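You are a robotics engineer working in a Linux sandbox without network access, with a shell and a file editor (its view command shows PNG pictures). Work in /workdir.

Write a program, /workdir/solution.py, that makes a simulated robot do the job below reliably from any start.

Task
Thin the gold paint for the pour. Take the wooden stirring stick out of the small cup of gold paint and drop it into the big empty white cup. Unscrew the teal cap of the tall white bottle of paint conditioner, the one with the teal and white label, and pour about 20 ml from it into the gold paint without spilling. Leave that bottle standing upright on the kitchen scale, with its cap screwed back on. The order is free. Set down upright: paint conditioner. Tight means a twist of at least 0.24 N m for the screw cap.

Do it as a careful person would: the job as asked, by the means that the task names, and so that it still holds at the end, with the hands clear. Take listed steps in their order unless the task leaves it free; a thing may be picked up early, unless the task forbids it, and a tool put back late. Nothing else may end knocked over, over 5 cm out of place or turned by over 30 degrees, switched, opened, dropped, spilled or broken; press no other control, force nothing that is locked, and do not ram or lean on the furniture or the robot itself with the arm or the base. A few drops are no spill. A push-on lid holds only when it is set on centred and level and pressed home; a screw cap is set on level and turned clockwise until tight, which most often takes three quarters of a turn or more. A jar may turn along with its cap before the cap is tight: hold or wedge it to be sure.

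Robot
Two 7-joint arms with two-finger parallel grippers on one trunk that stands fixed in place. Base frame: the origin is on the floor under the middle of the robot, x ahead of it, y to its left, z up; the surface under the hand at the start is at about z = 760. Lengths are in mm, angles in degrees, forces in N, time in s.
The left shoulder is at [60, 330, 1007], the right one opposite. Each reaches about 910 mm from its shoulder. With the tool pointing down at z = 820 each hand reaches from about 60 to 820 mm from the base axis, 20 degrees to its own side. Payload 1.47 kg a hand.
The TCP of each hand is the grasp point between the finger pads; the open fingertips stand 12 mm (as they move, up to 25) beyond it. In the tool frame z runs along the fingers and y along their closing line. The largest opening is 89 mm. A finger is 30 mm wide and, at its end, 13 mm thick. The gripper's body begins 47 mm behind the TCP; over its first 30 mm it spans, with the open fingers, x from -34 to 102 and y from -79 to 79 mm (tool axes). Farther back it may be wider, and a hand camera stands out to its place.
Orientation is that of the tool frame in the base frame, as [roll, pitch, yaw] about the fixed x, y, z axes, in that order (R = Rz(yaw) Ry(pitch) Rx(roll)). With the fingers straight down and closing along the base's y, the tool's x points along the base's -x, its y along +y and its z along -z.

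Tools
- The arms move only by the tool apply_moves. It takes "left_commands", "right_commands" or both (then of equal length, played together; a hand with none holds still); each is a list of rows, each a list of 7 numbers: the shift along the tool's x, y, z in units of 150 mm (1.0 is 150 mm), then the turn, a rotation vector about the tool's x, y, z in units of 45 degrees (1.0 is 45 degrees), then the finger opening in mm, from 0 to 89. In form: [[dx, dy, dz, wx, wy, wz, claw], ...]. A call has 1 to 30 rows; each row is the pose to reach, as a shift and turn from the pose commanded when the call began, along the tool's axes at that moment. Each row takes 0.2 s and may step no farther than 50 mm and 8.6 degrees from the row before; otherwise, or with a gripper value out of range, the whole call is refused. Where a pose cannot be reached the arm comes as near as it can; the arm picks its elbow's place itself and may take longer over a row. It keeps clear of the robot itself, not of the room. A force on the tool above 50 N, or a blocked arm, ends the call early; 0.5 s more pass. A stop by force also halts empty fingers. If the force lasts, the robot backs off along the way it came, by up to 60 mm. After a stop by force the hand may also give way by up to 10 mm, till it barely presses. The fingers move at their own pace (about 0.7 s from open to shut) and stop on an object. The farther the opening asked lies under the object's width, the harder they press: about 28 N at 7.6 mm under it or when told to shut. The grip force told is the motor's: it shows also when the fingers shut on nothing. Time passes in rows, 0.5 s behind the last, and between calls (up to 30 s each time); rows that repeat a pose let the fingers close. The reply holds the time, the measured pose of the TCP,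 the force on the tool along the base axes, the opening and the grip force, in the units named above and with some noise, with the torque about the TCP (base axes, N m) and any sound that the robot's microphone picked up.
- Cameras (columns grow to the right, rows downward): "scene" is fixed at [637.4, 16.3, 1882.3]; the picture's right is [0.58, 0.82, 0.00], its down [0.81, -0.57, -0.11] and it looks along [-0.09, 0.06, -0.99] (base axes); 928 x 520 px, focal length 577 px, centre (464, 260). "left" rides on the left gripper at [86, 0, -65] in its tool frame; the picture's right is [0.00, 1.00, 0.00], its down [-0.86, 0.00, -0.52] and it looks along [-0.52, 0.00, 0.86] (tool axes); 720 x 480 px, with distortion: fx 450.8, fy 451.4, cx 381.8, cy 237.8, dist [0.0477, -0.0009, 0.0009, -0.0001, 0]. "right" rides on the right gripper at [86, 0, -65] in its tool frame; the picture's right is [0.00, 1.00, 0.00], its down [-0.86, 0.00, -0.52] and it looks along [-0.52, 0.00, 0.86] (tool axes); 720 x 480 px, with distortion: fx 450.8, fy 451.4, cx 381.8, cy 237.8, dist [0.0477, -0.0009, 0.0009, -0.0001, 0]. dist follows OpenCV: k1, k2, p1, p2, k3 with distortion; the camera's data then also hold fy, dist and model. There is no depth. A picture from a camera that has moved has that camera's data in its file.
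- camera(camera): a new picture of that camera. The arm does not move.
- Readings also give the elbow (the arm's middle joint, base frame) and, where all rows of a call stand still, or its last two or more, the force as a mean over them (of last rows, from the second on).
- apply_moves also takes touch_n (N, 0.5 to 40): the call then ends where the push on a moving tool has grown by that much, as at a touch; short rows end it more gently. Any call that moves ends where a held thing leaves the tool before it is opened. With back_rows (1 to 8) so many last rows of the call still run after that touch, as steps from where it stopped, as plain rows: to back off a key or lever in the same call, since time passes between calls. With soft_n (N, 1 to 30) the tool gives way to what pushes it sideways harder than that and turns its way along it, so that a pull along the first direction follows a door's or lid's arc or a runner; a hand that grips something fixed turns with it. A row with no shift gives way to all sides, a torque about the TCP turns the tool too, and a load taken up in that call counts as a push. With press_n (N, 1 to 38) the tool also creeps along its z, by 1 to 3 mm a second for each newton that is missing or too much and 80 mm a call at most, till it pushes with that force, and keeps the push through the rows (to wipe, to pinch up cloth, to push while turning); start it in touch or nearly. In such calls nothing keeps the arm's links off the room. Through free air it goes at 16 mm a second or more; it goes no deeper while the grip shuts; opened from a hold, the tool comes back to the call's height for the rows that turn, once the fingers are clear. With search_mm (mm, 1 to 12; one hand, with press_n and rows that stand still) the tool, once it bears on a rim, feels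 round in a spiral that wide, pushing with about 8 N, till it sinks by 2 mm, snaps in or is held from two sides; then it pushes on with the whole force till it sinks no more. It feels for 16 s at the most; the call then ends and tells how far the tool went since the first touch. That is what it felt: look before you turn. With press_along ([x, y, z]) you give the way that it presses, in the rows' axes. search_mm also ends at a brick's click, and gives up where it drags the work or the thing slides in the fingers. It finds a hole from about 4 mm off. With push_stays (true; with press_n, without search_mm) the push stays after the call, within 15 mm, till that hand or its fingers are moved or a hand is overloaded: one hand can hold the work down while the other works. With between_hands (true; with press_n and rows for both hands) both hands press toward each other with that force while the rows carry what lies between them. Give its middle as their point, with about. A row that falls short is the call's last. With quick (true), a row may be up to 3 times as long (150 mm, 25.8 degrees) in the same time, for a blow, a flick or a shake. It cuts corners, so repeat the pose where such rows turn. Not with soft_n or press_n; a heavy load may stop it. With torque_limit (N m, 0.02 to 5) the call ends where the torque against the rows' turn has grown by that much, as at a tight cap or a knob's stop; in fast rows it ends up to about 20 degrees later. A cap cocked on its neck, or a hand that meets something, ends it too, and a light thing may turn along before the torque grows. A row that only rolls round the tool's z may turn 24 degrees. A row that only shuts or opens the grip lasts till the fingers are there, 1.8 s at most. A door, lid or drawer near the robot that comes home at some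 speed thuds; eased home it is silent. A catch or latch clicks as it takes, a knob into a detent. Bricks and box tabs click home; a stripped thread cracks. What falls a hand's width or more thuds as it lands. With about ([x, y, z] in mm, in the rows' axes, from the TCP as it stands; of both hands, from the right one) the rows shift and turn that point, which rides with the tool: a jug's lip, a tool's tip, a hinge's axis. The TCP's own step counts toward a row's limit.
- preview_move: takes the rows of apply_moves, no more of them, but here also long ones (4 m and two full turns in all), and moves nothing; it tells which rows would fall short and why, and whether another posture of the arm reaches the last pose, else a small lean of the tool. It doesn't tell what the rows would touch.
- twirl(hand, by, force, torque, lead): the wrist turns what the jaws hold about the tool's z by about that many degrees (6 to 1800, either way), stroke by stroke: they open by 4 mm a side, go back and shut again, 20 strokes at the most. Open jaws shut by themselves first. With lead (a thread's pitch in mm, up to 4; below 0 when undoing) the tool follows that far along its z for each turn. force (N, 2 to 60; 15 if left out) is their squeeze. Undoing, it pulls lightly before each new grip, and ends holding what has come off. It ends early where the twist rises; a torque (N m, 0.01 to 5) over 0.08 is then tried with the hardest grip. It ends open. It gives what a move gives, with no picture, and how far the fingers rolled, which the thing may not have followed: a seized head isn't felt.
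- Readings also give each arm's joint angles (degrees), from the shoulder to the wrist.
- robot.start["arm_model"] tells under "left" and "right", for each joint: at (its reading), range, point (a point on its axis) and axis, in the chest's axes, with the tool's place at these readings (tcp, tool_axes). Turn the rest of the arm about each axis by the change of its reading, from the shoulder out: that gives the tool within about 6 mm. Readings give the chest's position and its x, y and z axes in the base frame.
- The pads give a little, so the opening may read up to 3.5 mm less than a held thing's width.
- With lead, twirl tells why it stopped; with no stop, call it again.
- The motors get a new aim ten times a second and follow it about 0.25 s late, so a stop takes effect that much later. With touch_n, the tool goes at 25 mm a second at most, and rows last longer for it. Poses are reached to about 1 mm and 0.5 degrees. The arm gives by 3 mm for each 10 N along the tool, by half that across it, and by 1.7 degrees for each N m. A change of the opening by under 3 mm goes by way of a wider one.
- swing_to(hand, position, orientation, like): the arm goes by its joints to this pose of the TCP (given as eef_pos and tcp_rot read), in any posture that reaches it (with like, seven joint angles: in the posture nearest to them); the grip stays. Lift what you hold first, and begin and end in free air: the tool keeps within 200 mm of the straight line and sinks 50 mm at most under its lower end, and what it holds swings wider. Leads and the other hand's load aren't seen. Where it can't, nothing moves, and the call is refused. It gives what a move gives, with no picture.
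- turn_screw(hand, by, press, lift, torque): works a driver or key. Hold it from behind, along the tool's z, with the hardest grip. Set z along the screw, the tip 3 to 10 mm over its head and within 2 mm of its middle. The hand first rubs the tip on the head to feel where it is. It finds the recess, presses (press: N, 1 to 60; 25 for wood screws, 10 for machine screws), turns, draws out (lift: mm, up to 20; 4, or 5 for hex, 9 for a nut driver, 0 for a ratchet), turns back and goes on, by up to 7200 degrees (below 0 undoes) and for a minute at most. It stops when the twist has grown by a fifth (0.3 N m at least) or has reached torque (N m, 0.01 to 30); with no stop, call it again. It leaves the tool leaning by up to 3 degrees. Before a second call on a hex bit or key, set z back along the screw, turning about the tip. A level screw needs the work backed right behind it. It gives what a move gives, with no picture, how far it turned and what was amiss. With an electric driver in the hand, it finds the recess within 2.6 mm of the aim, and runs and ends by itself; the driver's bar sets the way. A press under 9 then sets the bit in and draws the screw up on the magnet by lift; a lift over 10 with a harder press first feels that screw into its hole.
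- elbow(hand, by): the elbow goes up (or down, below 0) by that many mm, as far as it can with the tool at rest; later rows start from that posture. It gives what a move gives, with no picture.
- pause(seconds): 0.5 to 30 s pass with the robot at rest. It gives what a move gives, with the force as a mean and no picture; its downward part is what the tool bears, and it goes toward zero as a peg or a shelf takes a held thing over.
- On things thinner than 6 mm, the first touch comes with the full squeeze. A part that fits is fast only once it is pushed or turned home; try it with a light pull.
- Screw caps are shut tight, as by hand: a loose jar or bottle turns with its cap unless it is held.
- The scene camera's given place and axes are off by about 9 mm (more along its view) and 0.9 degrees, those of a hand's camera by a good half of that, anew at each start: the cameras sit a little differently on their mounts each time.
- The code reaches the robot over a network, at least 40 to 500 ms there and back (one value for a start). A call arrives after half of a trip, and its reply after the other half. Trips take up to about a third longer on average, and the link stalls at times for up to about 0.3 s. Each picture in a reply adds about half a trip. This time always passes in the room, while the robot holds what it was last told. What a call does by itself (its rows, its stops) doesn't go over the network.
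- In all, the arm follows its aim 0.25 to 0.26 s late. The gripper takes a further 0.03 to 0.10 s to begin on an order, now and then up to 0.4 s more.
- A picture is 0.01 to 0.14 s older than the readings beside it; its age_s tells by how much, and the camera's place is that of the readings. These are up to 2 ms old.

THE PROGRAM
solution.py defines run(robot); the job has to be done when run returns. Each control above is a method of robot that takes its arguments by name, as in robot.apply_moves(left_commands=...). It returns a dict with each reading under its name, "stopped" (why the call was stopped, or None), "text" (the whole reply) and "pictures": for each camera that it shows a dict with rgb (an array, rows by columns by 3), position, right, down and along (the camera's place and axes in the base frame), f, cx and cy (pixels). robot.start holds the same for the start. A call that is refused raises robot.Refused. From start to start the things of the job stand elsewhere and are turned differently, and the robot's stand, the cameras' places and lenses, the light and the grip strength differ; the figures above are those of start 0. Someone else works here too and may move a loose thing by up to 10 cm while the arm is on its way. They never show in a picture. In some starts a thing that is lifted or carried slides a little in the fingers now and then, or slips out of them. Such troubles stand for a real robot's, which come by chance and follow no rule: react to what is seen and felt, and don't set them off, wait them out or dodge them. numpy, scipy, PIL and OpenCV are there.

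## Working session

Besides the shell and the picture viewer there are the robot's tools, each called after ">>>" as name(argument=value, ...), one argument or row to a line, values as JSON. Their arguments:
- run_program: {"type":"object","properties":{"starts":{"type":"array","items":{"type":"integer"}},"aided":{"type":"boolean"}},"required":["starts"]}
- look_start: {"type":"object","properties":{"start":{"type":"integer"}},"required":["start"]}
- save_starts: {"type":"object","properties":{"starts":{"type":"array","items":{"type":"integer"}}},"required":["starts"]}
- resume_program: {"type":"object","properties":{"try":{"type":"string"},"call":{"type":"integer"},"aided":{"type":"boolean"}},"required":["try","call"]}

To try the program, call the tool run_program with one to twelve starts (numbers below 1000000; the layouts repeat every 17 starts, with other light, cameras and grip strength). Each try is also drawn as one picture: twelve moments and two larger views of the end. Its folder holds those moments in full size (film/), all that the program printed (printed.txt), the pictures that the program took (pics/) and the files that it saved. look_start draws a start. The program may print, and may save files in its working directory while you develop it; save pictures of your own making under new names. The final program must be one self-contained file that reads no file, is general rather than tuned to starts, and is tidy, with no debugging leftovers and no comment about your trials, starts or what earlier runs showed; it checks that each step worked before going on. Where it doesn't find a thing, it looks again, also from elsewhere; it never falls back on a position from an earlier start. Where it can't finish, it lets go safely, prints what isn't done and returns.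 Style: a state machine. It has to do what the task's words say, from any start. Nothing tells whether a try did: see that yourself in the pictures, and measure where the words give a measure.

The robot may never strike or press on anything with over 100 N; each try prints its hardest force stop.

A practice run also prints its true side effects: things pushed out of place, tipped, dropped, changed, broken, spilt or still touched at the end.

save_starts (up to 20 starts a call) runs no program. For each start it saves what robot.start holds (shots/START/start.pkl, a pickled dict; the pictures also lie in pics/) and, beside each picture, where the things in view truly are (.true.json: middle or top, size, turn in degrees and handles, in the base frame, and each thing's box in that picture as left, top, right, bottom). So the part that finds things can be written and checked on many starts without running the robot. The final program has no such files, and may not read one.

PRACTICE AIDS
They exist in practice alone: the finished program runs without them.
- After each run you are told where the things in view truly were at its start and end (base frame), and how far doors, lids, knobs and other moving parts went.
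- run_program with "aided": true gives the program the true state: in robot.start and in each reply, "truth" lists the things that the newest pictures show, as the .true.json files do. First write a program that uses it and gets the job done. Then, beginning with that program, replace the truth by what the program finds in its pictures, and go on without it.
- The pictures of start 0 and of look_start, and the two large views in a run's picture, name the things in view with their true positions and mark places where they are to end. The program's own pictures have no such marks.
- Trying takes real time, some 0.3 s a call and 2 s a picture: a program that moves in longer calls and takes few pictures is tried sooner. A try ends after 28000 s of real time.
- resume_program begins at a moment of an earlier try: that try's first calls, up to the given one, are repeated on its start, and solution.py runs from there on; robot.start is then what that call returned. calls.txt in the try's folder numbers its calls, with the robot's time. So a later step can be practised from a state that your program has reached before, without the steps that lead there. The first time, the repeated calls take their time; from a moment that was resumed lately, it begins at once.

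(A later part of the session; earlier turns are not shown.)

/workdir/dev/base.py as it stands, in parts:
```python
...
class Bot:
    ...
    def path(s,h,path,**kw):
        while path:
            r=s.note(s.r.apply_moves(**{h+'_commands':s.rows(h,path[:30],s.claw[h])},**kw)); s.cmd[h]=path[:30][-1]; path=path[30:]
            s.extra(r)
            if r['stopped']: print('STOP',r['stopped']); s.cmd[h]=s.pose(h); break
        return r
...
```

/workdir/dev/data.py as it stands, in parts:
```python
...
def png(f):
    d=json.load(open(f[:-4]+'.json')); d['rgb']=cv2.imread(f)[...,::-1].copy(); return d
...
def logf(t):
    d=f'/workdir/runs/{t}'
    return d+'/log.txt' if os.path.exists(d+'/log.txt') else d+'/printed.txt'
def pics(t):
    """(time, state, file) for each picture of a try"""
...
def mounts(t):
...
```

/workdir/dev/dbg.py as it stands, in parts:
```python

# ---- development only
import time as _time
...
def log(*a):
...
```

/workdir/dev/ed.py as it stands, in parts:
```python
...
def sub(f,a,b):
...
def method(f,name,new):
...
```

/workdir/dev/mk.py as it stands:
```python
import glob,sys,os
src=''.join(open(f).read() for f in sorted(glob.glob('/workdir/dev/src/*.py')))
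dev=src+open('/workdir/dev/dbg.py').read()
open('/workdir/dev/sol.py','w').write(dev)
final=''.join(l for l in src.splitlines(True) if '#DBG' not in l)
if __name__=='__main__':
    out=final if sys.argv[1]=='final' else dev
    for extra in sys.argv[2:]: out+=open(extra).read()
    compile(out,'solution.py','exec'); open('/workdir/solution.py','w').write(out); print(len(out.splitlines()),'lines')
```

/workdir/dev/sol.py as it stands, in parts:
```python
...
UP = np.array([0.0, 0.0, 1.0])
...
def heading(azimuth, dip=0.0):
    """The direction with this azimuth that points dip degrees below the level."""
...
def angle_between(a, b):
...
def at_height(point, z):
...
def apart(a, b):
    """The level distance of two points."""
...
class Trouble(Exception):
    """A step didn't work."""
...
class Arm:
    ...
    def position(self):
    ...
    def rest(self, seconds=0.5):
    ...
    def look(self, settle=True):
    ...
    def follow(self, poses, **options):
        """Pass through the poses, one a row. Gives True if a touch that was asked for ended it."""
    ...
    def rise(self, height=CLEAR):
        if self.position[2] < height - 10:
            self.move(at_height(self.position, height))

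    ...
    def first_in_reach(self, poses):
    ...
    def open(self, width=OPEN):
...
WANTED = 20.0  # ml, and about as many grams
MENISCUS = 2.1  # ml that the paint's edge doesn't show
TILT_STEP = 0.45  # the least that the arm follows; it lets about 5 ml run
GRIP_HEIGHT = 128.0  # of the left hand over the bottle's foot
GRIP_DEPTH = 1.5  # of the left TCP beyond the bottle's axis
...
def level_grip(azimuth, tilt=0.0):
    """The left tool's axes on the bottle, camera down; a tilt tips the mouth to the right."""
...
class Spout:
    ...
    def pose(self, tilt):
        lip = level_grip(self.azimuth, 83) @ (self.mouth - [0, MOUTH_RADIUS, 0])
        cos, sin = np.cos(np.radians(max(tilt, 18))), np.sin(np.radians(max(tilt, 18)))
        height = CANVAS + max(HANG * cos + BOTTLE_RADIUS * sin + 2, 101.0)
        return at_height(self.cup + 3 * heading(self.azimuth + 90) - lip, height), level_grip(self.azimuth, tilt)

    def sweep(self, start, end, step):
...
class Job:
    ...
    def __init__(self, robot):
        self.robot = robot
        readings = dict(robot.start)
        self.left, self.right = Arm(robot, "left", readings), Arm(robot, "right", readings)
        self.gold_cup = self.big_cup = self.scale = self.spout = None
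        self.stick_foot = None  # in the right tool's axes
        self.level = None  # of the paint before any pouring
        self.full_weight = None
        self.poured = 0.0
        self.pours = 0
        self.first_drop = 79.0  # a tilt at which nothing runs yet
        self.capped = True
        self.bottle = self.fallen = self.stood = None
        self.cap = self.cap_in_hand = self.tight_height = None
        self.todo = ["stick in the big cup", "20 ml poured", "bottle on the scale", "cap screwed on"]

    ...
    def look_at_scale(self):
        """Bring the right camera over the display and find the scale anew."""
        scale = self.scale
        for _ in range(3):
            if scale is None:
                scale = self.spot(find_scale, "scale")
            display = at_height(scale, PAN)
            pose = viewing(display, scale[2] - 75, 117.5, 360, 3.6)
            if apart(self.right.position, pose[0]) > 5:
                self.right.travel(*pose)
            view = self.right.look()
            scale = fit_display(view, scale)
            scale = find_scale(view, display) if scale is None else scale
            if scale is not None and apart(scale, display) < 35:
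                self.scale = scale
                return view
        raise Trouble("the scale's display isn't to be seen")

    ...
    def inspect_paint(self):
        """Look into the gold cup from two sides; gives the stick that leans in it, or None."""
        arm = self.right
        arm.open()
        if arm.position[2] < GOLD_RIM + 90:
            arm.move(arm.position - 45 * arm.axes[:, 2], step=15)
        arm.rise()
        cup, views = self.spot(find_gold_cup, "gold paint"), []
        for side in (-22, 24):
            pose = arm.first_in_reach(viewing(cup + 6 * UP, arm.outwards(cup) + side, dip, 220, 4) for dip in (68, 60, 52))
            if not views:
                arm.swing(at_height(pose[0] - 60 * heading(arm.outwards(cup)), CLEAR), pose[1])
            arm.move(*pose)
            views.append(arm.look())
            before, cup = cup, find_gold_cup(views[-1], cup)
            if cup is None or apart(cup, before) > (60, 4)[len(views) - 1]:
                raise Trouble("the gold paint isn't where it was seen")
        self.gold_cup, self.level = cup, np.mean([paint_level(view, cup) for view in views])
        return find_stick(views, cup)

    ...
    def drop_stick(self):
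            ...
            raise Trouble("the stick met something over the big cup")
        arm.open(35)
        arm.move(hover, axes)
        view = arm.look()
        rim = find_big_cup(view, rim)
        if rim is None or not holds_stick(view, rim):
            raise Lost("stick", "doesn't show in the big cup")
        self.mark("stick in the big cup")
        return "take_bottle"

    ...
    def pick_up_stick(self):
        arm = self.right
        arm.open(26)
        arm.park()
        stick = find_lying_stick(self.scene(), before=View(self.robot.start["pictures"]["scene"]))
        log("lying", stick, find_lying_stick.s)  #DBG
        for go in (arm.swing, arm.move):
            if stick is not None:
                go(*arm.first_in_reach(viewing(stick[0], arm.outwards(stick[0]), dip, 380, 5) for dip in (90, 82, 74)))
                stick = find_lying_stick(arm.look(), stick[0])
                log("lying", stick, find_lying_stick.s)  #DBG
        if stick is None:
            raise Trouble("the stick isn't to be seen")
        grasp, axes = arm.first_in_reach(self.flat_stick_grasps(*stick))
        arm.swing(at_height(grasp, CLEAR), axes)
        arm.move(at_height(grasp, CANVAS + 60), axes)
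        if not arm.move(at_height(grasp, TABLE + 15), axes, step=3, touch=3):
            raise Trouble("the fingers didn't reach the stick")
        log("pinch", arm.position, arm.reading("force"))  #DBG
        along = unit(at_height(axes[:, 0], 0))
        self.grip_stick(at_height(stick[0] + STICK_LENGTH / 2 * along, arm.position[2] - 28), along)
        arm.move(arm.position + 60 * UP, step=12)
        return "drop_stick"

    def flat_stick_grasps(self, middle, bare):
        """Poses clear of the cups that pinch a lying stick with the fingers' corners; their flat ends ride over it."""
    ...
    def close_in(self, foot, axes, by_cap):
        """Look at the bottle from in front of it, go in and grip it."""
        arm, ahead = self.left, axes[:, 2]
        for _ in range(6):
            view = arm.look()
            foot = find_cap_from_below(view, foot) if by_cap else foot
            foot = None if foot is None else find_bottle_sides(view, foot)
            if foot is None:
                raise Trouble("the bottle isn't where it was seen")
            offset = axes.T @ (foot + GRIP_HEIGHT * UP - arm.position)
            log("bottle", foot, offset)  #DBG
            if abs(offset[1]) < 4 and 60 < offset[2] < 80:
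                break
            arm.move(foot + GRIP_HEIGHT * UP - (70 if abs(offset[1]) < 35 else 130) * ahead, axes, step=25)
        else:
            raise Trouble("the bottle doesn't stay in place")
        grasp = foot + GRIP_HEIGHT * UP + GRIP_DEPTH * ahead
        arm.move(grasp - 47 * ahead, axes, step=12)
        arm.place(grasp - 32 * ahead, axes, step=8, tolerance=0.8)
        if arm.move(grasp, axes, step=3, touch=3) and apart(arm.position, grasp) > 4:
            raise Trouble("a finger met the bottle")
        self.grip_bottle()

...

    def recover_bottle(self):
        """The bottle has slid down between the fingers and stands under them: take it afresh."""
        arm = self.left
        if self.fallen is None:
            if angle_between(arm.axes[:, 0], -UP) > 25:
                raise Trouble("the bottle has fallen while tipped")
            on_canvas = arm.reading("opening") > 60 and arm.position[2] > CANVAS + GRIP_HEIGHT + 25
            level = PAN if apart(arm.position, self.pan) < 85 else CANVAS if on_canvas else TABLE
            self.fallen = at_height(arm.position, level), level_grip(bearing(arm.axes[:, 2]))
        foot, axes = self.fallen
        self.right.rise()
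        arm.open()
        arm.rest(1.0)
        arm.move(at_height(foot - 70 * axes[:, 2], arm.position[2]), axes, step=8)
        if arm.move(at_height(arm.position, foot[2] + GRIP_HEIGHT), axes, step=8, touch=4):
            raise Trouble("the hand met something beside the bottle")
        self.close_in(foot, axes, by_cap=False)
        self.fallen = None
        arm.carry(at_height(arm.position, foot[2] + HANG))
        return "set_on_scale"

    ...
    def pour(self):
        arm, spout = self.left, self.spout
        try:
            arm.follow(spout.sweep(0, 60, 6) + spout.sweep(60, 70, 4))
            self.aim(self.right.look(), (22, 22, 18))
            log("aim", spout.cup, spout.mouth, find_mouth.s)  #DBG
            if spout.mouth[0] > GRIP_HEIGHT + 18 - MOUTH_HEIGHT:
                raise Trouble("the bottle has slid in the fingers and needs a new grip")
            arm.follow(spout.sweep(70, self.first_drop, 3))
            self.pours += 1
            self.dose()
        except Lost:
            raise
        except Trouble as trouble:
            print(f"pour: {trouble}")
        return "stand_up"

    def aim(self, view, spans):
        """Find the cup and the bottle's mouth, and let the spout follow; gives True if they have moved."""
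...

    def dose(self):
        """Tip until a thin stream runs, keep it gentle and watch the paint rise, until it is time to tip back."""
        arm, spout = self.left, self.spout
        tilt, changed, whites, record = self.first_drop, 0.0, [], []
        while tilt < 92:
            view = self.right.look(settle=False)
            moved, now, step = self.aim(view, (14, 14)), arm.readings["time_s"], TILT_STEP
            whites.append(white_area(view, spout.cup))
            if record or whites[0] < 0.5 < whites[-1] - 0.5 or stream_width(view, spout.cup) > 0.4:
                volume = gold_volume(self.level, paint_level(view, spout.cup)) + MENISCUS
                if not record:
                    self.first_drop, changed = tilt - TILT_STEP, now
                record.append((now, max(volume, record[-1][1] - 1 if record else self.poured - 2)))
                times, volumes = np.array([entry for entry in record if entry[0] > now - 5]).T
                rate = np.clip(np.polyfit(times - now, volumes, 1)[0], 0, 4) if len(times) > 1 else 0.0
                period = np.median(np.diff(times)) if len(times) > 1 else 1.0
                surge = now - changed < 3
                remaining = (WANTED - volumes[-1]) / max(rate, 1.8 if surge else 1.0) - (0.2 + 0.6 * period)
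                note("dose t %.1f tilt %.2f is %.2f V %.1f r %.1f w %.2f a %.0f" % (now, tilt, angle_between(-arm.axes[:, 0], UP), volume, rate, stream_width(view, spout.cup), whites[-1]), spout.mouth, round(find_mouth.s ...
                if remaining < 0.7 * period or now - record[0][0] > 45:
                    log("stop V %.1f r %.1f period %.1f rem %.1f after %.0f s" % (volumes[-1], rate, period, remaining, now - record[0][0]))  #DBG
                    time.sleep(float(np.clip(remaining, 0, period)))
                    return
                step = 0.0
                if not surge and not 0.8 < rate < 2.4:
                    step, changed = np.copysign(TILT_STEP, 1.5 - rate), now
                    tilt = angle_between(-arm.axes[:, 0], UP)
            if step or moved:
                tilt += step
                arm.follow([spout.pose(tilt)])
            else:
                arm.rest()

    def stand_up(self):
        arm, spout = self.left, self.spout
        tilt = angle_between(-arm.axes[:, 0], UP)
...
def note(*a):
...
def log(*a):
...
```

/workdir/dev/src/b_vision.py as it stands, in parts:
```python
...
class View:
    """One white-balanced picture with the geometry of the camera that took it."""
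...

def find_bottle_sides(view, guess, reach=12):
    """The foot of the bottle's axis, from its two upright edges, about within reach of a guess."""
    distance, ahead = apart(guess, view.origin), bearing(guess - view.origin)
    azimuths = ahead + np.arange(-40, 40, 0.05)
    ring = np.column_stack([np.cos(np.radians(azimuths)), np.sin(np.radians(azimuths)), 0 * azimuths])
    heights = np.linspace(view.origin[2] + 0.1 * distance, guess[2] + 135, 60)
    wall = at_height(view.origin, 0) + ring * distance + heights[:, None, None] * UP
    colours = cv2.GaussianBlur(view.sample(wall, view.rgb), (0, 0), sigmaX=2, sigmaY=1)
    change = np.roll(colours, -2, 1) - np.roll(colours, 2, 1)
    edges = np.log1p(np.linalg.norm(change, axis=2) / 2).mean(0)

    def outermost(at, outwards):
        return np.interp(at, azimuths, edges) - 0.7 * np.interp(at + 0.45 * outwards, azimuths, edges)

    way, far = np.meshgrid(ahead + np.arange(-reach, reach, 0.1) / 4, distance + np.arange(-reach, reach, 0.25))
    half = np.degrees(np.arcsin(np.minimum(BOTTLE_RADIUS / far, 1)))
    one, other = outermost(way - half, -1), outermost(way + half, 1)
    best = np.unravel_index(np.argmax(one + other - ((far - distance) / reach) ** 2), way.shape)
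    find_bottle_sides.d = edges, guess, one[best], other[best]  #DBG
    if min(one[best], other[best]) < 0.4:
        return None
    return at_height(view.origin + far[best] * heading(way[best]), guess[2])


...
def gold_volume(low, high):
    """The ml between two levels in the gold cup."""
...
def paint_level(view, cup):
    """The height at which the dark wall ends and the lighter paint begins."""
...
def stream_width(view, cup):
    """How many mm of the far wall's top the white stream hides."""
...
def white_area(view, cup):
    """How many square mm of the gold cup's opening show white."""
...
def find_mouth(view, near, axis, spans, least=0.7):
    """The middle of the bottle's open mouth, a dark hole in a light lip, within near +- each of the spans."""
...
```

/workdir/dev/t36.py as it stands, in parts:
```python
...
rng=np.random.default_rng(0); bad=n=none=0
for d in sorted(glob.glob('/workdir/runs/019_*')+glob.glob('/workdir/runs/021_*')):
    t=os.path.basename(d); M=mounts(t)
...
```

```bash
cd /workdir/dev; cat > t37.py <<'E'
from data import *
import mk; from sol import *
rng=np.random.default_rng(0); R={}
for d in sorted(glob.glob('/workdir/runs/019_*')+glob.glob('/workdir/runs/021_*')):
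    t=os.path.basename(d); M=mounts(t)
    P=[p for p in pics(t) if 'left' in p[2] and p[1] in('take_bottle','recover_bottle')]
    F=[np.array(l[l.index('[')+1:l.index(']')].split(),float) for l in open(logf(t)) if l.startswith('bottle')]
    for tm,s,f in P:
        v=View(png(f),M['left']); c=[x for x in F if 110<apart(x,v.origin)<160]
        if not c: continue
        tr=[find_bottle_sides(v,x) for x in c]; tr=[x for x in tr if x is not None]
        if not tr: continue
        tr=tr[0]; sc=find_bottle_sides(v,tr) is not None and find_bottle_sides.d[2:]; out=''
        for amp in(5,20):
          for k in range(5):
            g=tr+np.append(rng.uniform(-amp,amp,2),0)
            for reach in(12,36):
                x=find_bottle_sides(v,g,reach); e='none' if x is None else 'ok' if apart(x,tr)<3 else 'bad'
                R.setdefault((amp,reach),[]).append(e)
                if e=='bad' and reach>12: out+=' %d:%.0f(%.1f %.1f)'%(amp,apart(x,tr),*find_bottle_sides.d[2:])
        print(t[-3:],s[:4],np.round(sc,1),out)
for k,v in R.items(): print(k,Counter(v))
E
python3 t37.py
```

```text
rt0 take [1.9 1.3]  20:12(1.9 1.2)
104 take [1.5 1.8]  20:10(1.4 1.8) 20:10(1.4 1.8)
104 reco [1.6 2. ]  20:13(1.4 1.8)
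105 take [1.4 2.5] 
108 take [1.9 2.2]  20:38(1.9 2.2)
109 take [1.6 1.5] 
109 reco [1.8 2. ] 
110 take [1.7 1.8] 
200 take [2.2 1.9] 
201 take [1.6 2.2] 
201 reco [1.8 1.8] 
202 take [2.3 2.4] 
203 take [1.6 1.5]  20:6(0.9 1.5)
204 take [1.7 1.3]  20:10(1.7 0.4)
205 take [1.8 2. ] 
101 take [1.7 1.8] 
106 take [1.7 2.1] 
106 reco [1.8 2. ] 
106 reco [1.6 1.9]  20:37(1.4 1.9)
106 reco [1.7 1.8]  20:14(1.0 1.9) 20:36(1.7 1.5)
106 reco [1.7 1.6]  20:13(1.0 1.6) 20:25(1.0 1.6) 20:43(1.7 1.5)
106 reco [1.7 1.6] 
107 take [2.2 1.8] 
111 take [1.7 1.7] 
114 take [1.9 2. ] 
115 take [2.  2.1] 
115 reco [1.9 1.6] 
(5, 12) Counter({'ok': 134, 'bad': 1})
(5, 36) Counter({'ok': 135})
(20, 12) Counter({'none': 56, 'bad': 54, 'ok': 25})
(20, 36) Counter({'ok': 122, 'bad': 13})
```

```bash
cd /workdir/dev; python3 - <<'E'
from ed import *
sub(B,"def find_bottle_sides(view, guess, reach=12):","def find_bottle_sides(view, guess, reach):")
sub(D,"find_bottle_sides(view, foot)","find_bottle_sides(view, foot, 12 if by_cap else 36)")
sub(D,"        self.level = None  # of the paint before any pouring","        self.level = 0.0  # of the paint before any pouring: the highest seen, as glare only makes it look lower")
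sub(D,"self.gold_cup, self.level = cup, np.mean([paint_level(view, cup) for view in views])","self.gold_cup, self.level = cup, max(self.level, np.mean([paint_level(view, cup) for view in views]))")
sub(D,'''        return at_height(self.cup + 3 * heading(self.azimuth + 90) - lip, height), level_grip(self.azimuth, tilt)''',
'''        back = np.interp(tilt, [20, 60], [12, 0]) - LIP_AHEAD
        return at_height(self.cup + back * heading(self.azimuth + 90) - lip, height), level_grip(self.azimuth, tilt)''')
sub(D,"GRIP_HEIGHT = 128.0","LIP_AHEAD = 5.0  # of the cup's middle, as a thin stream clings back under the lip\nGRIP_HEIGHT = 128.0")
sub(D,'''            self.aim(self.right.look(), (22, 22, 18))
''','''            view = self.right.look()
            self.aim(view, (22, 22, 18))
''')
sub(D,'''            arm.follow(spout.sweep(70, self.first_drop, 3))
''','''            if not self.pours:
                self.level = max(self.level, paint_level(view, spout.cup) - 1)
            arm.follow(spout.sweep(70, self.first_drop, 1.5))
''')
method(D,'dose','''    def dose(self):
        """Tip until a thin stream runs, keep it gentle and watch the paint rise, until it is time to tip back."""
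        arm, spout = self.left, self.spout
        tilt, steepest = self.first_drop, self.first_drop + 7
        changed, whites, record = 0.0, [], []
        while tilt < steepest and len(whites) < 80:
            view = self.right.look(settle=False)
            moved, now, step = self.aim(view, (14, 14)), arm.readings["time_s"], TILT_STEP
            whites.append(white_area(view, spout.cup))
            if record or whites[0] < 0.5 < whites[-1] - 0.5 or stream_width(view, spout.cup) > 0.4:
                volume = gold_volume(self.level, paint_level(view, spout.cup)) + MENISCUS
                record.append((now, max(volume, record[-1][1] - 1 if record else self.poured - 2)))
                changed = changed or now
                times, volumes = np.array([entry for entry in record if entry[0] > now - 5]).T
                rate = np.clip(np.polyfit(times - now, volumes, 1)[0], 0, 4) if len(times) > 1 else 0.0
                period = np.median(np.diff(times)) if len(times) > 1 else 1.0
                least_rate = 1.8 if now - changed < 2 + 1.5 * period else 1.0
                remaining = (WANTED - volumes[-1]) / max(rate, least_rate) - (0.2 + 0.6 * period)
                note("dose t %.1f tilt %.2f is %.2f V %.1f r %.1f w %.2f a %.0f" % (now, tilt, angle_between(-arm.axes[:, 0], UP), volume, rate, stream_width(view, spout.cup), whites[-1]), spout.mouth, round(find_mouth.s, 2))  #DBG
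                if remaining < 0.7 * period:
                    log("stop V %.1f r %.1f period %.1f rem %.1f after %.0f s" % (volumes[-1], rate, period, remaining, now - record[0][0]))  #DBG
                    time.sleep(float(np.clip(remaining, 0, period)))
                    return
                step = 0.0
                if now - changed >= 3 and not 0.8 < rate < 2.4:
                    step, changed = np.copysign(TILT_STEP, 1.5 - rate), now
                    tilt = angle_between(-arm.axes[:, 0], UP)
            else:
                self.first_drop = tilt
            if step or moved:
                tilt += step
                arm.follow([spout.pose(tilt)])
            else:
                arm.rest()
''')
sub(D,'''        grasp, axes = arm.first_in_reach(self.flat_stick_grasps(*stick))
''','''        grasps = list(self.flat_stick_grasps(*stick))
        if not grasps:
            raise Trouble("the stick lies too near a cup for the hand")
        grasp, axes = arm.first_in_reach(grasps)
''')
E
python3 mk.py dev; python3 lint.py; grep -n "fell short" -B8 ../runs/021_start102/log.txt | head -40; grep -n "^==\|drop_stick" ../runs/021_start102/printed.txt | head; grep -n "^==\|big cup\|lying" ../runs/021_start102/log.txt | head -20
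```

```text
1573 lines
undefined set()
unused defs {'recover_cap', 'recover_stick', 'recover_bottle'}
unused names {'_'}
unused attrs {'m', 'miss', 'd', 'score'}
unknown attrs set()
longest line 302
3:drop_stick: the stick slipped out of the fingers
8:drop_stick: the right arm fell short of a pose
9:drop_stick: the right arm fell short of a pose
10:drop_stick: the right arm fell short of a pose
11:drop_stick: the right arm fell short of a pose
12:Giving up at the step 'drop_stick'.
1:== calibrate 0.0
4:== take_stick 28.1
6:== drop_stick 55.3
9:== recover_stick 66.9
10:== pick_up_stick 88.1
11:lying (array([ 568., -132.,  778.]), array([-0.9, -0.4, -0. ])) 0.9920363
12:lying (array([ 561., -109.,  778.]), array([-0.9, -0.4, -0. ])) 0.99390084
13:lying (array([ 562., -108.,  778.]), array([-0.9, -0.4, -0. ])) 0.9941763
16:== drop_stick 116.7
18:== drop_stick 121.2
20:== drop_stick 123.2
22:== drop_stick 125.5
```

```bash
cd /workdir/dev; sed -n 13,30p ../runs/021_start102/log.txt | cut -c1-220; awk '$1>112 && $1<128' ../runs/021_start102/moves.txt | cut -c1-170; awk '$1>130 && $1<158' ../runs/021_start101/moves.txt | cut -c1-170; grep -n ">>" ../runs/021_start101/log.txt | head -8 | cut -c1-200
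```

```text
lying (array([ 562., -108.,  778.]), array([-0.9, -0.4, -0. ])) 0.9941763
   >> 105.5 right hand out of reach, approached as far as the arm can: row 7 (row 7: the arm is stretched; short by 4.0 mm and 2.0 degrees)
pinch [577.3 -99.  788.6] [ 0.  -0.5  0.5]
== drop_stick 116.7
   >> 121.2 right hand out of reach, approached as far as the arm can: row 2 (row 2: the arm is stretched; short by 18.0 mm and 0.0 degrees)
== drop_stick 121.2
   >> 123.2 right hand out of reach, approached as far as the arm can: row 1 (row 1: the arm is stretched; short by 19.0 mm and 0.0 degrees)
== drop_stick 123.2
   >> 125.5 right hand out of reach, approached as far as the arm can: row 1 (row 1: the arm is stretched; short by 17.0 mm and 0.0 degrees)
== drop_stick 125.5
   >> 127.8 right hand out of reach, approached as far as the arm can: row 1 (row 1: the arm is stretched; short by 16.0 mm and 0.0 degrees)
   >> 148.2 right hand out of reach, approached as far as the arm can: row 9 (row 9: the arm is stretched; short by 12.0 mm and 0.0 degrees)
 113.8   200 r call [577.3, -99.0, 788.6] [179.9, 18.1, 24.1] F[0.0, -0.5, 0.5] op 25.4 0 q[13, 46, 15, 79, -11, 74, 6]
 115.0   201 r call [577.4, -99.1, 788.6] [179.8, 18.1, 23.6] F[0.8, 1.1, 0.1] op 10.3 28 q[13, 46, 15, 79, -11, 74, 7]
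 116.7   203 r call [575.9, -100.8, 848.1] [-179.7, 18.3, 23.7] F[-0.4, -0.7, -0.7] op 10.3 27 q[13, 42, 16, 77, -9, 81, 6]
 118.8   205 r call [577.9, -100.1, 1040.9] [-179.8, 18.3, 23.7] F[1.2, -0.6, -0.4] op 10.3 28 q[18, 44, 15, 39, -9, 115, 4]
 121.2   211 r call [576.2, -100.7, 1059.5] [-179.9, 18.1, 23.7] F[-0.6, -0.3, -0.2] op 10.3 28 q[20, 51, 14, 24, -10, 124, 3]
 123.2   216 r call [575.8, -101.6, 1061.7] [-179.9, 18.0, 23.7] F[0.5, -1.0, 0.6] op 10.3 28 q[20, 51, 14, 24, -10, 124, 3]
 125.5   221 r call [575.6, -101.8, 1062.5] [-179.9, 18.0, 23.7] F[0.0, 0.1, 0.0] op 10.3 28 q[21, 51, 14, 24, -10, 124, 3]
 127.8   227 r call [574.2, -101.4, 1064.3] [-179.9, 18.0, 23.7] F[-0.9, -0.7, -0.3] op 10.3 28 q[21, 51, 13, 23, -10, 125, 3]
 135.9   342 r call [457.6, -406.1, 788.7] [-179.8, 18.0, 24.2] F[-0.3, -0.4, 1.3] op 25.8 0 q[-18, 16, 12, 127, -15, 54, -20]
 137.3   346 r call [457.6, -406.1, 788.7] [-179.8, 18.1, 24.3] F[-1.4, -0.4, -0.2] op 10.0 28 q[-18, 16, 12, 127, -15, 54, -20]
 139.2   350 r call [456.8, -405.8, 847.9] [-179.8, 18.0, 24.3] F[0.8, 0.0, -0.9] op 10.0 28 q[-19, 9, 13, 125, -12, 62, -23]
 141.3   355 r call [455.4, -406.9, 1040.7] [-179.7, 18.1, 24.3] F[0.1, -1.5, -0.1] op 10.0 28 q[-18, -2, 12, 105, -8, 92, -29]
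 144.2   362 r call [457.9, -405.5, 1081.9] [-179.8, 18.0, 24.3] F[-0.4, 0.2, -0.3] op 10.0 28 q[-18, -1, 12, 98, -8, 99, -30]
 147.2   368 r call [488.2, -221.9, 1120.3] [180.0, -59.9, 14.3] F[0.6, 0.0, -0.1] op 9.7 28 q[10, -40, 8, 157, 22, 4, -16]
 148.6   371 r call [488.3, -223.5, 1042.0] [180.0, -59.9, 14.3] F[0.5, 0.5, 0.1] op 9.7 28 q[21, -31, 0, 165, 22, -15, -19]
 150.0   373 r call [488.5, -223.5, 1042.4] [-179.9, -59.9, 14.3] F[0.4, -1.0, 0.6] op 9.7 29 q[21, -32, 0, 165, 22, -14, -19]
 153.8   386 r call [486.6, -222.4, 1079.8] [-179.9, -59.8, 14.2] F[0.5, 0.4, 0.4] op 9.7 27 q[14, -37, 6, 162, 23, -5, -18]
 155.1   389 r call [488.1, -220.2, 1120.1] [180.0, -59.8, 14.4] F[-0.4, 0.3, -0.3] op 0.1 22 q[9, -40, 8, 157, 22, 4, -16]
 156.8   392 r call [488.2, -220.3, 1119.6] [-179.9, -59.9, 14.3] F[0.1, -0.2, -0.4] op 88.4 0 q[10, -40, 8, 157, 22, 4, -16]
8:   >> 77.2 heard: thud
18:   >> 156.8 heard: thud
27:   >> 283.6 fingers rolled: -370.0
28:   >> 283.6 stopped: it has come off its thread and is still held
96:   >> 775.8 the right tool went since the first touch: [-0.2, 0.4, -10.5]
97:   >> 775.8 stopped in row 4 (right hand): it sank and bears again, or is held from two sides; the commanded pose is now the measured one
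100:   >> 803.7 fingers rolled: 332.0
101:   >> 803.7 stopped: the twist at the wrist rose to the torque asked for
```

```bash
cd /workdir/dev; python3 - <<'E'
from ed import *
sub(C,"if self.position[2] < height - 10:","if self.position[2] < height - 25:")
E
python3 mk.py dev
```

```text
1573 lines
```

>>> run_program(
  starts=[300,301,302,303,304,305,306,307,308,309,310,311],
)

```text
start 300: the program ran to its end; ended at 395 s after 283 calls; force stops 0; side effects: none; picture: runs/022_start300/film.png
truly, at the start (base frame, mm): gold stirring stick middle [860.0, -28.0, 852.0], turned -145.0 degrees; big cup middle [628.0, -464.0, 819.0], turned -109.0 degrees; paint conditioner bottle middle [415.0, 273.0, 869.0], turned 79.0 degrees; gold paint cup middle [874.0, -18.0, 829.0], turned -90.0 degrees; kitchen scale pan top [538.0, -80.0, 778.0], turned -90.0 degrees; screw cap middle [415.0, 273.0, 973.0], turned 79.0 degrees; kitchen scale tare button middle [434.0, -135.0, 779.0], slid to -0.0 (shut 0.0, open 2.0)
truly, at the end (base frame, mm): big cup middle [628.0, -464.0, 819.0], turned -109.0 degrees; paint conditioner bottle middle [537.0, -76.0, 887.0], turned 88.0 degrees; gold paint cup middle [874.0, -18.0, 829.0], turned -90.0 degrees; screw cap middle [537.0, -76.0, 991.0], turned -88.0 degrees; kitchen scale tare button middle [434.0, -135.0, 779.0], slid to -0.0 (shut 0.0, open 2.0); kitchen scale middle [520.0, -80.0, 769.0], turned -90.0 degrees
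truly, parts that move: kitchen scale tare button slides from 0 (shut) to 2 (open) mm: -0 at the start, -0 to -0 on the way, -0 at the end; gold paint flip lid turns from 0 (shut) to 150 (open) degrees: -0 at the start, -0 to -0 on the way, -0 at the end; hair dryer switch slides from 0 (shut) to 20 (open) mm: -0 at the start, -0 to -0 on the way, -0 at the end
grams [624, 624]
stop V 17.8 r 0.9 period 1.3 rem 0.2 after 24 s
after V 17.9
grams [602, 602]
felt in [-0.3  0.6  0.2]
grams [607, 607]
Done, with 22 ml poured.

start 301: the program ran to its end; ended at 494 s after 265 calls; force stops 0; side effects: none; picture: runs/022_start301/film.png
truly, at the start (base frame, mm): gold stirring stick middle [860.0, 22.0, 852.0], turned -145.0 degrees; big cup middle [484.0, -251.0, 819.0], turned -134.0 degrees; paint conditioner bottle middle [545.0, 171.0, 869.0], turned 127.0 degrees; gold paint cup middle [874.0, 32.0, 829.0], turned -90.0 degrees; kitchen scale pan top [538.0, -30.0, 778.0], turned -90.0 degrees; screw cap middle [545.0, 171.0, 973.0], turned 127.0 degrees; kitchen scale tare button middle [434.0, -85.0, 779.0], slid to -0.0 (shut 0.0, open 2.0); kitchen scale middle [520.0, -30.0, 769.0], turned -90.0 degrees
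truly, at the end (base frame, mm): gold stirring stick middle [503.0, -251.0, 818.0], turned 8.0 degrees; big cup middle [484.0, -251.0, 819.0], turned -134.0 degrees; paint conditioner bottle middle [540.0, -28.0, 887.0], turned 150.0 degrees; gold paint cup middle [874.0, 32.0, 829.0], turned -90.0 degrees; screw cap middle [540.0, -28.0, 991.0], turned 150.0 degrees; kitchen scale tare button middle [434.0, -85.0, 779.0], slid to -0.0 (shut 0.0, open 2.0); kitchen scale middle [520.0, -30.0, 769.0], turned -90.0 degrees
truly, parts that move: kitchen scale tare button slides from 0 (shut) to 2 (open) mm: -0 at the start, -0 to -0 on the way, -0 at the end; gold paint flip lid turns from 0 (shut) to 150 (open) degrees: -0 at the start, -0 to -0 on the way, -0 at the end; hair dryer switch slides from 0 (shut) to 20 (open) mm: -0 at the start, -0 to -0 on the way, -0 at the end
grams [624, 624]
stop V 15.8 r 0.2 period 2.1 rem 0.9 after 24 s
after V 18.8
grams [603, 603]
felt in [0.  1.3 0.2]
grams [607, 607]
Done, with 21 ml poured.

start 302: the program ran to its end; ended at 390 s after 258 calls; force stops 0; side effects: none; picture: runs/022_start302/film.png
truly, at the start (base frame, mm): gold stirring stick middle [810.0, -28.0, 852.0], turned -145.0 degrees; big cup middle [442.0, -358.0, 819.0], turned 25.0 degrees; paint conditioner bottle middle [378.0, 172.0, 869.0], turned -148.0 degrees; gold paint cup middle [824.0, -18.0, 829.0], turned -90.0 degrees; kitchen scale pan top [488.0, -80.0, 778.0], turned -90.0 degrees; screw cap middle [378.0, 172.0, 973.0], turned -148.0 degrees; kitchen scale tare button middle [384.0, -135.0, 779.0], slid to -0.0 (shut 0.0, open 2.0); kitchen scale middle [470.0, -80.0, 769.0], turned -90.0 degrees
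truly, at the end (base frame, mm): gold stirring stick middle [422.0, -355.0, 818.0], turned 173.0 degrees; big cup middle [442.0, -358.0, 819.0], turned 25.0 degrees; paint conditioner bottle middle [487.0, -80.0, 887.0], turned -123.0 degrees; gold paint cup middle [824.0, -18.0, 829.0], turned -90.0 degrees; screw cap middle [487.0, -80.0, 991.0], turned -124.0 degrees; kitchen scale tare button middle [384.0, -135.0, 779.0], slid to -0.0 (shut 0.0, open 2.0); kitchen scale middle [470.0, -80.0, 769.0], turned -90.0 degrees
truly, parts that move: kitchen scale tare button slides from 0 (shut) to 2 (open) mm: -0 at the start, -0 to -0 on the way, -0 at the end; gold paint flip lid turns from 0 (shut) to 150 (open) degrees: -0 at the start, -0 to -0 on the way, -0 at the end; hair dryer switch slides from 0 (shut) to 20 (open) mm: -0 at the start, -0 to -0 on the way, -0 at the end
grams [624, 624]
stop V 18.2 r 1.7 period 1.4 rem -0.1 after 14 s
after V 19.2
grams [604, 604]
felt in [-0.5 -1.3  0.3]
grams [608, 608]
Done, with 20 ml poured.

start 303: the program ran to its end; ended at 466 s after 268 calls; force stops 0; side effects: none; picture: runs/022_start303/film.png
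truly, at the start (base frame, mm): gold stirring stick middle [860.0, 72.0, 852.0], turned -145.0 degrees; big cup middle [590.0, -133.0, 819.0], turned -103.0 degrees; paint conditioner bottle middle [443.0, 420.0, 869.0], turned -79.0 degrees; gold paint cup middle [874.0, 82.0, 829.0], turned -90.0 degrees; kitchen scale pan top [538.0, 20.0, 778.0], turned -90.0 degrees; screw cap middle [443.0, 420.0, 973.0], turned -79.0 degrees
truly, at the end (base frame, mm): gold stirring stick middle [607.0, -128.0, 817.0], turned 24.0 degrees; big cup middle [590.0, -133.0, 819.0], turned -103.0 degrees; paint conditioner bottle middle [538.0, 23.0, 887.0], turned -81.0 degrees; gold paint cup middle [873.0, 82.0, 829.0], turned -90.0 degrees; screw cap middle [538.0, 23.0, 991.0], turned -84.0 degrees; kitchen scale tare button middle [434.0, -35.0, 779.0], slid to -0.0 (shut 0.0, open 2.0); kitchen scale middle [520.0, 20.0, 769.0], turned -90.0 degrees
truly, parts that move: kitchen scale tare button slides from 0 (shut) to 2 (open) mm: -0 at the start, -0 to -0 on the way, -0 at the end; gold paint flip lid turns from 0 (shut) to 150 (open) degrees: -0 at the start, -0 to -0 on the way, -0 at the end; hair dryer switch slides from 0 (shut) to 20 (open) mm: -0 at the start, -0 to -0 on the way, -0 at the end
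grams [625, 625]
stop V 16.6 r 0.8 period 1.7 rem 0.7 after 19 s
after V 18.8
grams [604, 604]
felt in [-1.5  0.3 -0.4]
grams [608, 608]
Done, with 21 ml poured.

start 304: the program ran to its end; ended at 484 s after 325 calls; force stops 0; side effects: none; picture: runs/022_start304/film.png
truly, at the start (base frame, mm): gold stirring stick middle [860.0, 73.0, 852.0], turned -145.0 degrees; big cup middle [502.0, -198.0, 819.0], turned 81.0 degrees; paint conditioner bottle middle [403.0, 189.0, 869.0], turned 26.0 degrees; gold paint cup middle [874.0, 82.0, 829.0], turned -90.0 degrees; kitchen scale pan top [538.0, 20.0, 778.0], turned -90.0 degrees; screw cap middle [403.0, 189.0, 973.0], turned 26.0 degrees; kitchen scale tare button middle [434.0, -35.0, 779.0], slid to -0.0 (shut 0.0, open 2.0); kitchen scale middle [520.0, 20.0, 769.0], turned -90.0 degrees
truly, at the end (base frame, mm): gold stirring stick middle [519.0, -193.0, 817.0], turned 19.0 degrees; big cup middle [502.0, -198.0, 819.0], turned 81.0 degrees; paint conditioner bottle middle [539.0, 19.0, 887.0], turned 51.0 degrees; gold paint cup middle [874.0, 82.0, 829.0], turned -90.0 degrees; screw cap middle [539.0, 19.0, 991.0], turned 61.0 degrees; kitchen scale tare button middle [434.0, -35.0, 779.0], slid to -0.0 (shut 0.0, open 2.0); kitchen scale middle [520.0, 20.0, 769.0], turned -90.0 degrees
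truly, parts that move: kitchen scale tare button slides from 0 (shut) to 2 (open) mm: -0 at the start, -0 to -0 on the way, -0 at the end; gold paint flip lid turns from 0 (shut) to 150 (open) degrees: -0 at the start, -0 to -0 on the way, -0 at the end; hair dryer switch slides from 0 (shut) to 20 (open) mm: -0 at the start, -0 to -0 on the way, -0 at the end
grams [624, 624]
carry_to_paint: the bottle slipped out of the fingers
recover_bottle: the bottle slipped out of the fingers
grams [624, 624]
stop V 16.6 r 2.0 period 1.4 rem 0.7 after 14 s
after V 17.4
grams [605, 605]
felt in [ 0.2 -0.4 -2.2]
grams [609, 609]
Done, with 19 ml poured.

start 305: the program ran to its end; ended at 535 s after 285 calls; force stops 0; side effects: none; picture: runs/022_start305/film.png
truly, at the start (base frame, mm): gold stirring stick middle [810.0, 23.0, 852.0], turned -145.0 degrees; big cup middle [480.0, -220.0, 819.0], turned -17.0 degrees; paint conditioner bottle middle [386.0, 250.0, 869.0], turned -62.0 degrees; gold paint cup middle [824.0, 32.0, 829.0], turned -90.0 degrees; kitchen scale pan top [488.0, -30.0, 778.0], turned -90.0 degrees; screw cap middle [386.0, 250.0, 973.0], turned -62.0 degrees; kitchen scale tare button middle [384.0, -85.0, 779.0], slid to -0.0 (shut 0.0, open 2.0); kitchen scale middle [470.0, -30.0, 769.0], turned -90.0 degrees
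truly, at the end (base frame, mm): gold stirring stick middle [498.0, -216.0, 818.0], turned 18.0 degrees; big cup middle [480.0, -220.0, 819.0], turned -17.0 degrees; paint conditioner bottle middle [489.0, -33.0, 887.0], turned -47.0 degrees; gold paint cup middle [824.0, 32.0, 829.0], turned -90.0 degrees; screw cap middle [489.0, -33.0, 991.0], turned -41.0 degrees; kitchen scale tare button middle [384.0, -85.0, 779.0], slid to -0.0 (shut 0.0, open 2.0); kitchen scale middle [470.0, -30.0, 769.0], turned -90.0 degrees
truly, parts that move: kitchen scale tare button slides from 0 (shut) to 2 (open) mm: -0 at the start, -0 to -0 on the way, -0 at the end; gold paint flip lid turns from 0 (shut) to 150 (open) degrees: -0 at the start, -0 to -0 on the way, -0 at the end; hair dryer switch slides from 0 (shut) to 20 (open) mm: -0 at the start, -0 to -0 on the way, -0 at the end
set_on_scale: the bottle slipped out of the fingers
grams [624, 624]
stop V 18.8 r 1.9 period 2.3 rem -1.0 after 26 s
after V 20.7
grams [601, 601]
felt in [-0.2  0.5 -2.5]
grams [606, 606]
Done, with 23 ml poured.

start 306: the program ran to its end; ended at 504 s after 263 calls; force stops 0; side effects: none; picture: runs/022_start306/film.png
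truly, at the start (base frame, mm): gold stirring stick middle [860.0, 72.0, 852.0], turned -145.0 degrees; big cup middle [385.0, -171.0, 819.0], turned 158.0 degrees; paint conditioner bottle middle [485.0, 176.0, 869.0], turned 9.0 degrees; gold paint cup middle [874.0, 82.0, 829.0], turned -90.0 degrees; kitchen scale pan top [538.0, 20.0, 778.0], turned -90.0 degrees; screw cap middle [485.0, 176.0, 973.0], turned 9.0 degrees; kitchen scale tare button middle [434.0, -35.0, 779.0], slid to -0.0 (shut 0.0, open 2.0)
truly, at the end (base frame, mm): big cup middle [385.0, -171.0, 819.0], turned 158.0 degrees; paint conditioner bottle middle [538.0, 23.0, 887.0], turned 40.0 degrees; gold paint cup middle [874.0, 82.0, 829.0], turned -90.0 degrees; screw cap middle [538.0, 23.0, 991.0], turned 38.0 degrees; kitchen scale tare button middle [434.0, -35.0, 779.0], slid to -0.0 (shut 0.0, open 2.0); kitchen scale middle [520.0, 20.0, 769.0], turned -90.0 degrees
truly, parts that move: kitchen scale tare button slides from 0 (shut) to 2 (open) mm: -0 at the start, -0 to -0 on the way, -0 at the end; gold paint flip lid turns from 0 (shut) to 150 (open) degrees: -0 at the start, -0 to -0 on the way, -0 at the end; hair dryer switch slides from 0 (shut) to 20 (open) mm: -0 at the start, -0 to -0 on the way, -0 at the end
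grams [624, 624]
stop V 15.6 r 1.6 period 2.2 rem 1.1 after 22 s
after V 14.3
grams [607, 607]
felt in [-0.1  1.3  0.3]
grams [611, 611]
Done, with 17 ml poured.

start 307: the program ran to its end; ended at 399 s after 280 calls; force stops 0; side effects: none; picture: runs/022_start307/film.png
truly, at the start (base frame, mm): gold stirring stick middle [810.0, 23.0, 852.0], turned -145.0 degrees; big cup middle [419.0, -191.0, 819.0], turned 103.0 degrees; paint conditioner bottle middle [375.0, 363.0, 869.0], turned 2.0 degrees; gold paint cup middle [824.0, 32.0, 829.0], turned -90.0 degrees; kitchen scale pan top [488.0, -30.0, 778.0], turned -90.0 degrees; screw cap middle [375.0, 363.0, 973.0], turned 2.0 degrees; small cup middle [615.0, -525.0, 789.0], turned -90.0 degrees; small cup middle [650.0, -610.0, 789.0], turned -90.0 degrees
truly, at the end (base frame, mm): gold stirring stick middle [399.0, -196.0, 818.0], turned -164.0 degrees; big cup middle [419.0, -191.0, 819.0], turned 103.0 degrees; paint conditioner bottle middle [491.0, -29.0, 887.0], turned 6.0 degrees; gold paint cup middle [824.0, 33.0, 829.0], turned -90.0 degrees; screw cap middle [491.0, -29.0, 991.0], turned 10.0 degrees; kitchen scale tare button middle [384.0, -85.0, 779.0], slid to -0.0 (shut 0.0, open 2.0); kitchen scale middle [470.0, -30.0, 769.0], turned -90.0 degrees
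truly, parts that move: kitchen scale tare button slides from 0 (shut) to 2 (open) mm: -0 at the start, -0 to -0 on the way, -0 at the end; gold paint flip lid turns from 0 (shut) to 150 (open) degrees: -0 at the start, -0 to -0 on the way, -0 at the end; hair dryer switch slides from 0 (shut) to 20 (open) mm: -0 at the start, -0 to -0 on the way, -0 at the end
grams [624, 624]
stop V 17.4 r 0.4 period 1.3 rem 0.4 after 17 s
after V 17.9
grams [605, 605]
grams [609, 609]
Done, with 19 ml poured.

start 308: the program ran to its end; ended at 490 s after 273 calls; force stops 0; side effects: none; picture: runs/022_start308/film.png
truly, at the start (base frame, mm): gold stirring stick middle [810.0, 22.0, 852.0], turned -145.0 degrees; big cup middle [601.0, -331.0, 819.0], turned -11.0 degrees; paint conditioner bottle middle [429.0, 348.0, 869.0], turned 68.0 degrees; gold paint cup middle [824.0, 32.0, 829.0], turned -90.0 degrees; kitchen scale pan top [488.0, -30.0, 778.0], turned -90.0 degrees; screw cap middle [429.0, 348.0, 973.0], turned 68.0 degrees; kitchen scale tare button middle [384.0, -85.0, 779.0], slid to -0.0 (shut 0.0, open 2.0); kitchen scale middle [470.0, -30.0, 769.0], turned -90.0 degrees
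truly, at the end (base frame, mm): gold stirring stick middle [619.0, -331.0, 818.0], turned 13.0 degrees; big cup middle [601.0, -331.0, 819.0], turned -11.0 degrees; paint conditioner bottle middle [489.0, -29.0, 887.0], turned 66.0 degrees; gold paint cup middle [825.0, 31.0, 829.0], turned -92.0 degrees; screw cap middle [489.0, -29.0, 991.0], turned -115.0 degrees; kitchen scale tare button middle [384.0, -85.0, 779.0], slid to -0.0 (shut 0.0, open 2.0); kitchen scale middle [470.0, -30.0, 769.0], turned -90.0 degrees
truly, parts that move: kitchen scale tare button slides from 0 (shut) to 2 (open) mm: -0 at the start, -0 to -0 on the way, -0 at the end; gold paint flip lid turns from 0 (shut) to 150 (open) degrees: -0 at the start, -0 to -0 on the way, -0 at the end; hair dryer switch slides from 0 (shut) to 20 (open) mm: -0 at the start, -0 to -0 on the way, -0 at the end
grams [624, 624]
stop V 15.5 r 0.8 period 2.0 rem 1.1 after 22 s
after V 15.5
grams [606, 606]
felt in [-0.2  0.1  0.5]
grams [610, 610]
Done, with 18 ml poured.

start 309: the program ran to its end; ended at 485 s after 259 calls; force stops 0; side effects: none; picture: runs/022_start309/film.png
truly, at the start (base frame, mm): gold stirring stick middle [760.0, 22.0, 852.0], turned -145.0 degrees; big cup middle [501.0, -423.0, 819.0], turned -117.0 degrees; paint conditioner bottle middle [412.0, 171.0, 869.0], turned 154.0 degrees; gold paint cup middle [774.0, 32.0, 829.0], turned -90.0 degrees; kitchen scale pan top [438.0, -30.0, 778.0], turned -90.0 degrees; screw cap middle [412.0, 171.0, 973.0], turned 154.0 degrees; kitchen scale tare button middle [334.0, -85.0, 779.0], slid to -0.0 (shut 0.0, open 2.0); kitchen scale middle [420.0, -30.0, 769.0], turned -90.0 degrees
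truly, at the end (base frame, mm): gold stirring stick middle [517.0, -428.0, 817.0], turned -22.0 degrees; big cup middle [501.0, -423.0, 819.0], turned -117.0 degrees; paint conditioner bottle middle [440.0, -28.0, 887.0], turned -171.0 degrees; gold paint cup middle [774.0, 32.0, 829.0], turned -90.0 degrees; screw cap middle [440.0, -28.0, 991.0], turned -166.0 degrees; kitchen scale tare button middle [334.0, -85.0, 779.0], slid to -0.0 (shut 0.0, open 2.0); kitchen scale middle [420.0, -30.0, 769.0], turned -90.0 degrees
truly, parts that move: kitchen scale tare button slides from 0 (shut) to 2 (open) mm: -0 at the start, -0 to -0 on the way, -0 at the end; gold paint flip lid turns from 0 (shut) to 150 (open) degrees: -0 at the start, -0 to -0 on the way, -0 at the end; hair dryer switch slides from 0 (shut) to 20 (open) mm: -0 at the start, -0 to -0 on the way, -0 at the end
grams [624, 624]
stop V 16.9 r 1.2 period 1.9 rem 0.4 after 18 s
after V 17.3
grams [605, 605]
felt in [-0.1  0.3  0.6]
grams [609, 609]
Done, with 19 ml poured.

start 310: the program ran to its end; ended at 483 s after 275 calls; force stops 0; side effects: none; picture: runs/022_start310/film.png
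truly, at the start (base frame, mm): gold stirring stick middle [810.0, 22.0, 852.0], turned -145.0 degrees; big cup middle [557.0, -330.0, 819.0], turned -179.0 degrees; paint conditioner bottle middle [375.0, 260.0, 869.0], turned -146.0 degrees; gold paint cup middle [824.0, 32.0, 829.0], turned -90.0 degrees; kitchen scale pan top [488.0, -30.0, 778.0], turned -90.0 degrees; screw cap middle [375.0, 260.0, 973.0], turned -146.0 degrees; kitchen scale tare button middle [384.0, -85.0, 779.0], slid to -0.0 (shut 0.0, open 2.0); kitchen scale middle [470.0, -30.0, 769.0], turned -90.0 degrees
truly, at the end (base frame, mm): gold stirring stick middle [537.0, -332.0, 818.0], turned 179.0 degrees; big cup middle [557.0, -330.0, 819.0], turned -179.0 degrees; paint conditioner bottle middle [489.0, -29.0, 887.0], turned -129.0 degrees; gold paint cup middle [824.0, 32.0, 829.0], turned -90.0 degrees; screw cap middle [489.0, -29.0, 991.0], turned -127.0 degrees; kitchen scale tare button middle [384.0, -85.0, 779.0], slid to -0.0 (shut 0.0, open 2.0); kitchen scale middle [470.0, -30.0, 769.0], turned -90.0 degrees
truly, parts that move: kitchen scale tare button slides from 0 (shut) to 2 (open) mm: -0 at the start, -0 to -0 on the way, -0 at the end; gold paint flip lid turns from 0 (shut) to 150 (open) degrees: -0 at the start, -0 to -0 on the way, -0 at the end; hair dryer switch slides from 0 (shut) to 20 (open) mm: -0 at the start, -0 to -0 on the way, -0 at the end
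grams [624, 624]
stop V 19.8 r 1.6 period 1.9 rem -1.2 after 27 s
after V 21.7
grams [600, 600]
felt in [-0.1 -0.3 -0. ]
grams [605, 605]
Done, with 24 ml poured.

start 311: the program ran to its end; ended at 455 s after 260 calls; force stops 0; side effects: none; picture: runs/022_start311/film.png
truly, at the start (base frame, mm): gold stirring stick middle [760.0, 22.0, 852.0], turned -145.0 degrees; big cup middle [438.0, -271.0, 819.0], turned 146.0 degrees; paint conditioner bottle middle [339.0, 156.0, 869.0], turned -44.0 degrees; gold paint cup middle [774.0, 32.0, 829.0], turned -90.0 degrees; kitchen scale pan top [438.0, -30.0, 778.0], turned -90.0 degrees; screw cap middle [339.0, 156.0, 973.0], turned -44.0 degrees; kitchen scale tare button middle [334.0, -85.0, 779.0], slid to -0.0 (shut 0.0, open 2.0); kitchen scale middle [420.0, -30.0, 769.0], turned -90.0 degrees
truly, at the end (base frame, mm): gold stirring stick middle [437.0, -272.0, 821.0], turned -125.0 degrees; big cup middle [438.0, -271.0, 819.0], turned 146.0 degrees; paint conditioner bottle middle [438.0, -31.0, 887.0], turned -18.0 degrees; gold paint cup middle [774.0, 32.0, 829.0], turned -90.0 degrees; screw cap middle [438.0, -31.0, 991.0], turned -16.0 degrees; kitchen scale tare button middle [334.0, -85.0, 779.0], slid to -0.0 (shut 0.0, open 2.0); kitchen scale middle [420.0, -30.0, 769.0], turned -90.0 degrees
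truly, parts that move: kitchen scale tare button slides from 0 (shut) to 2 (open) mm: -0 at the start, -0 to -0 on the way, -0 at the end; gold paint flip lid turns from 0 (shut) to 150 (open) degrees: -0 at the start, -0 to -0 on the way, -0 at the end; hair dryer switch slides from 0 (shut) to 20 (open) mm: -0 at the start, -0 to -0 on the way, -0 at the end
grams [624, 624]
stop V 17.1 r 0.6 period 2.1 rem 0.2 after 17 s
after V 18.4
grams [604, 604]
grams [609, 609]
Done, with 20 ml poured.
```

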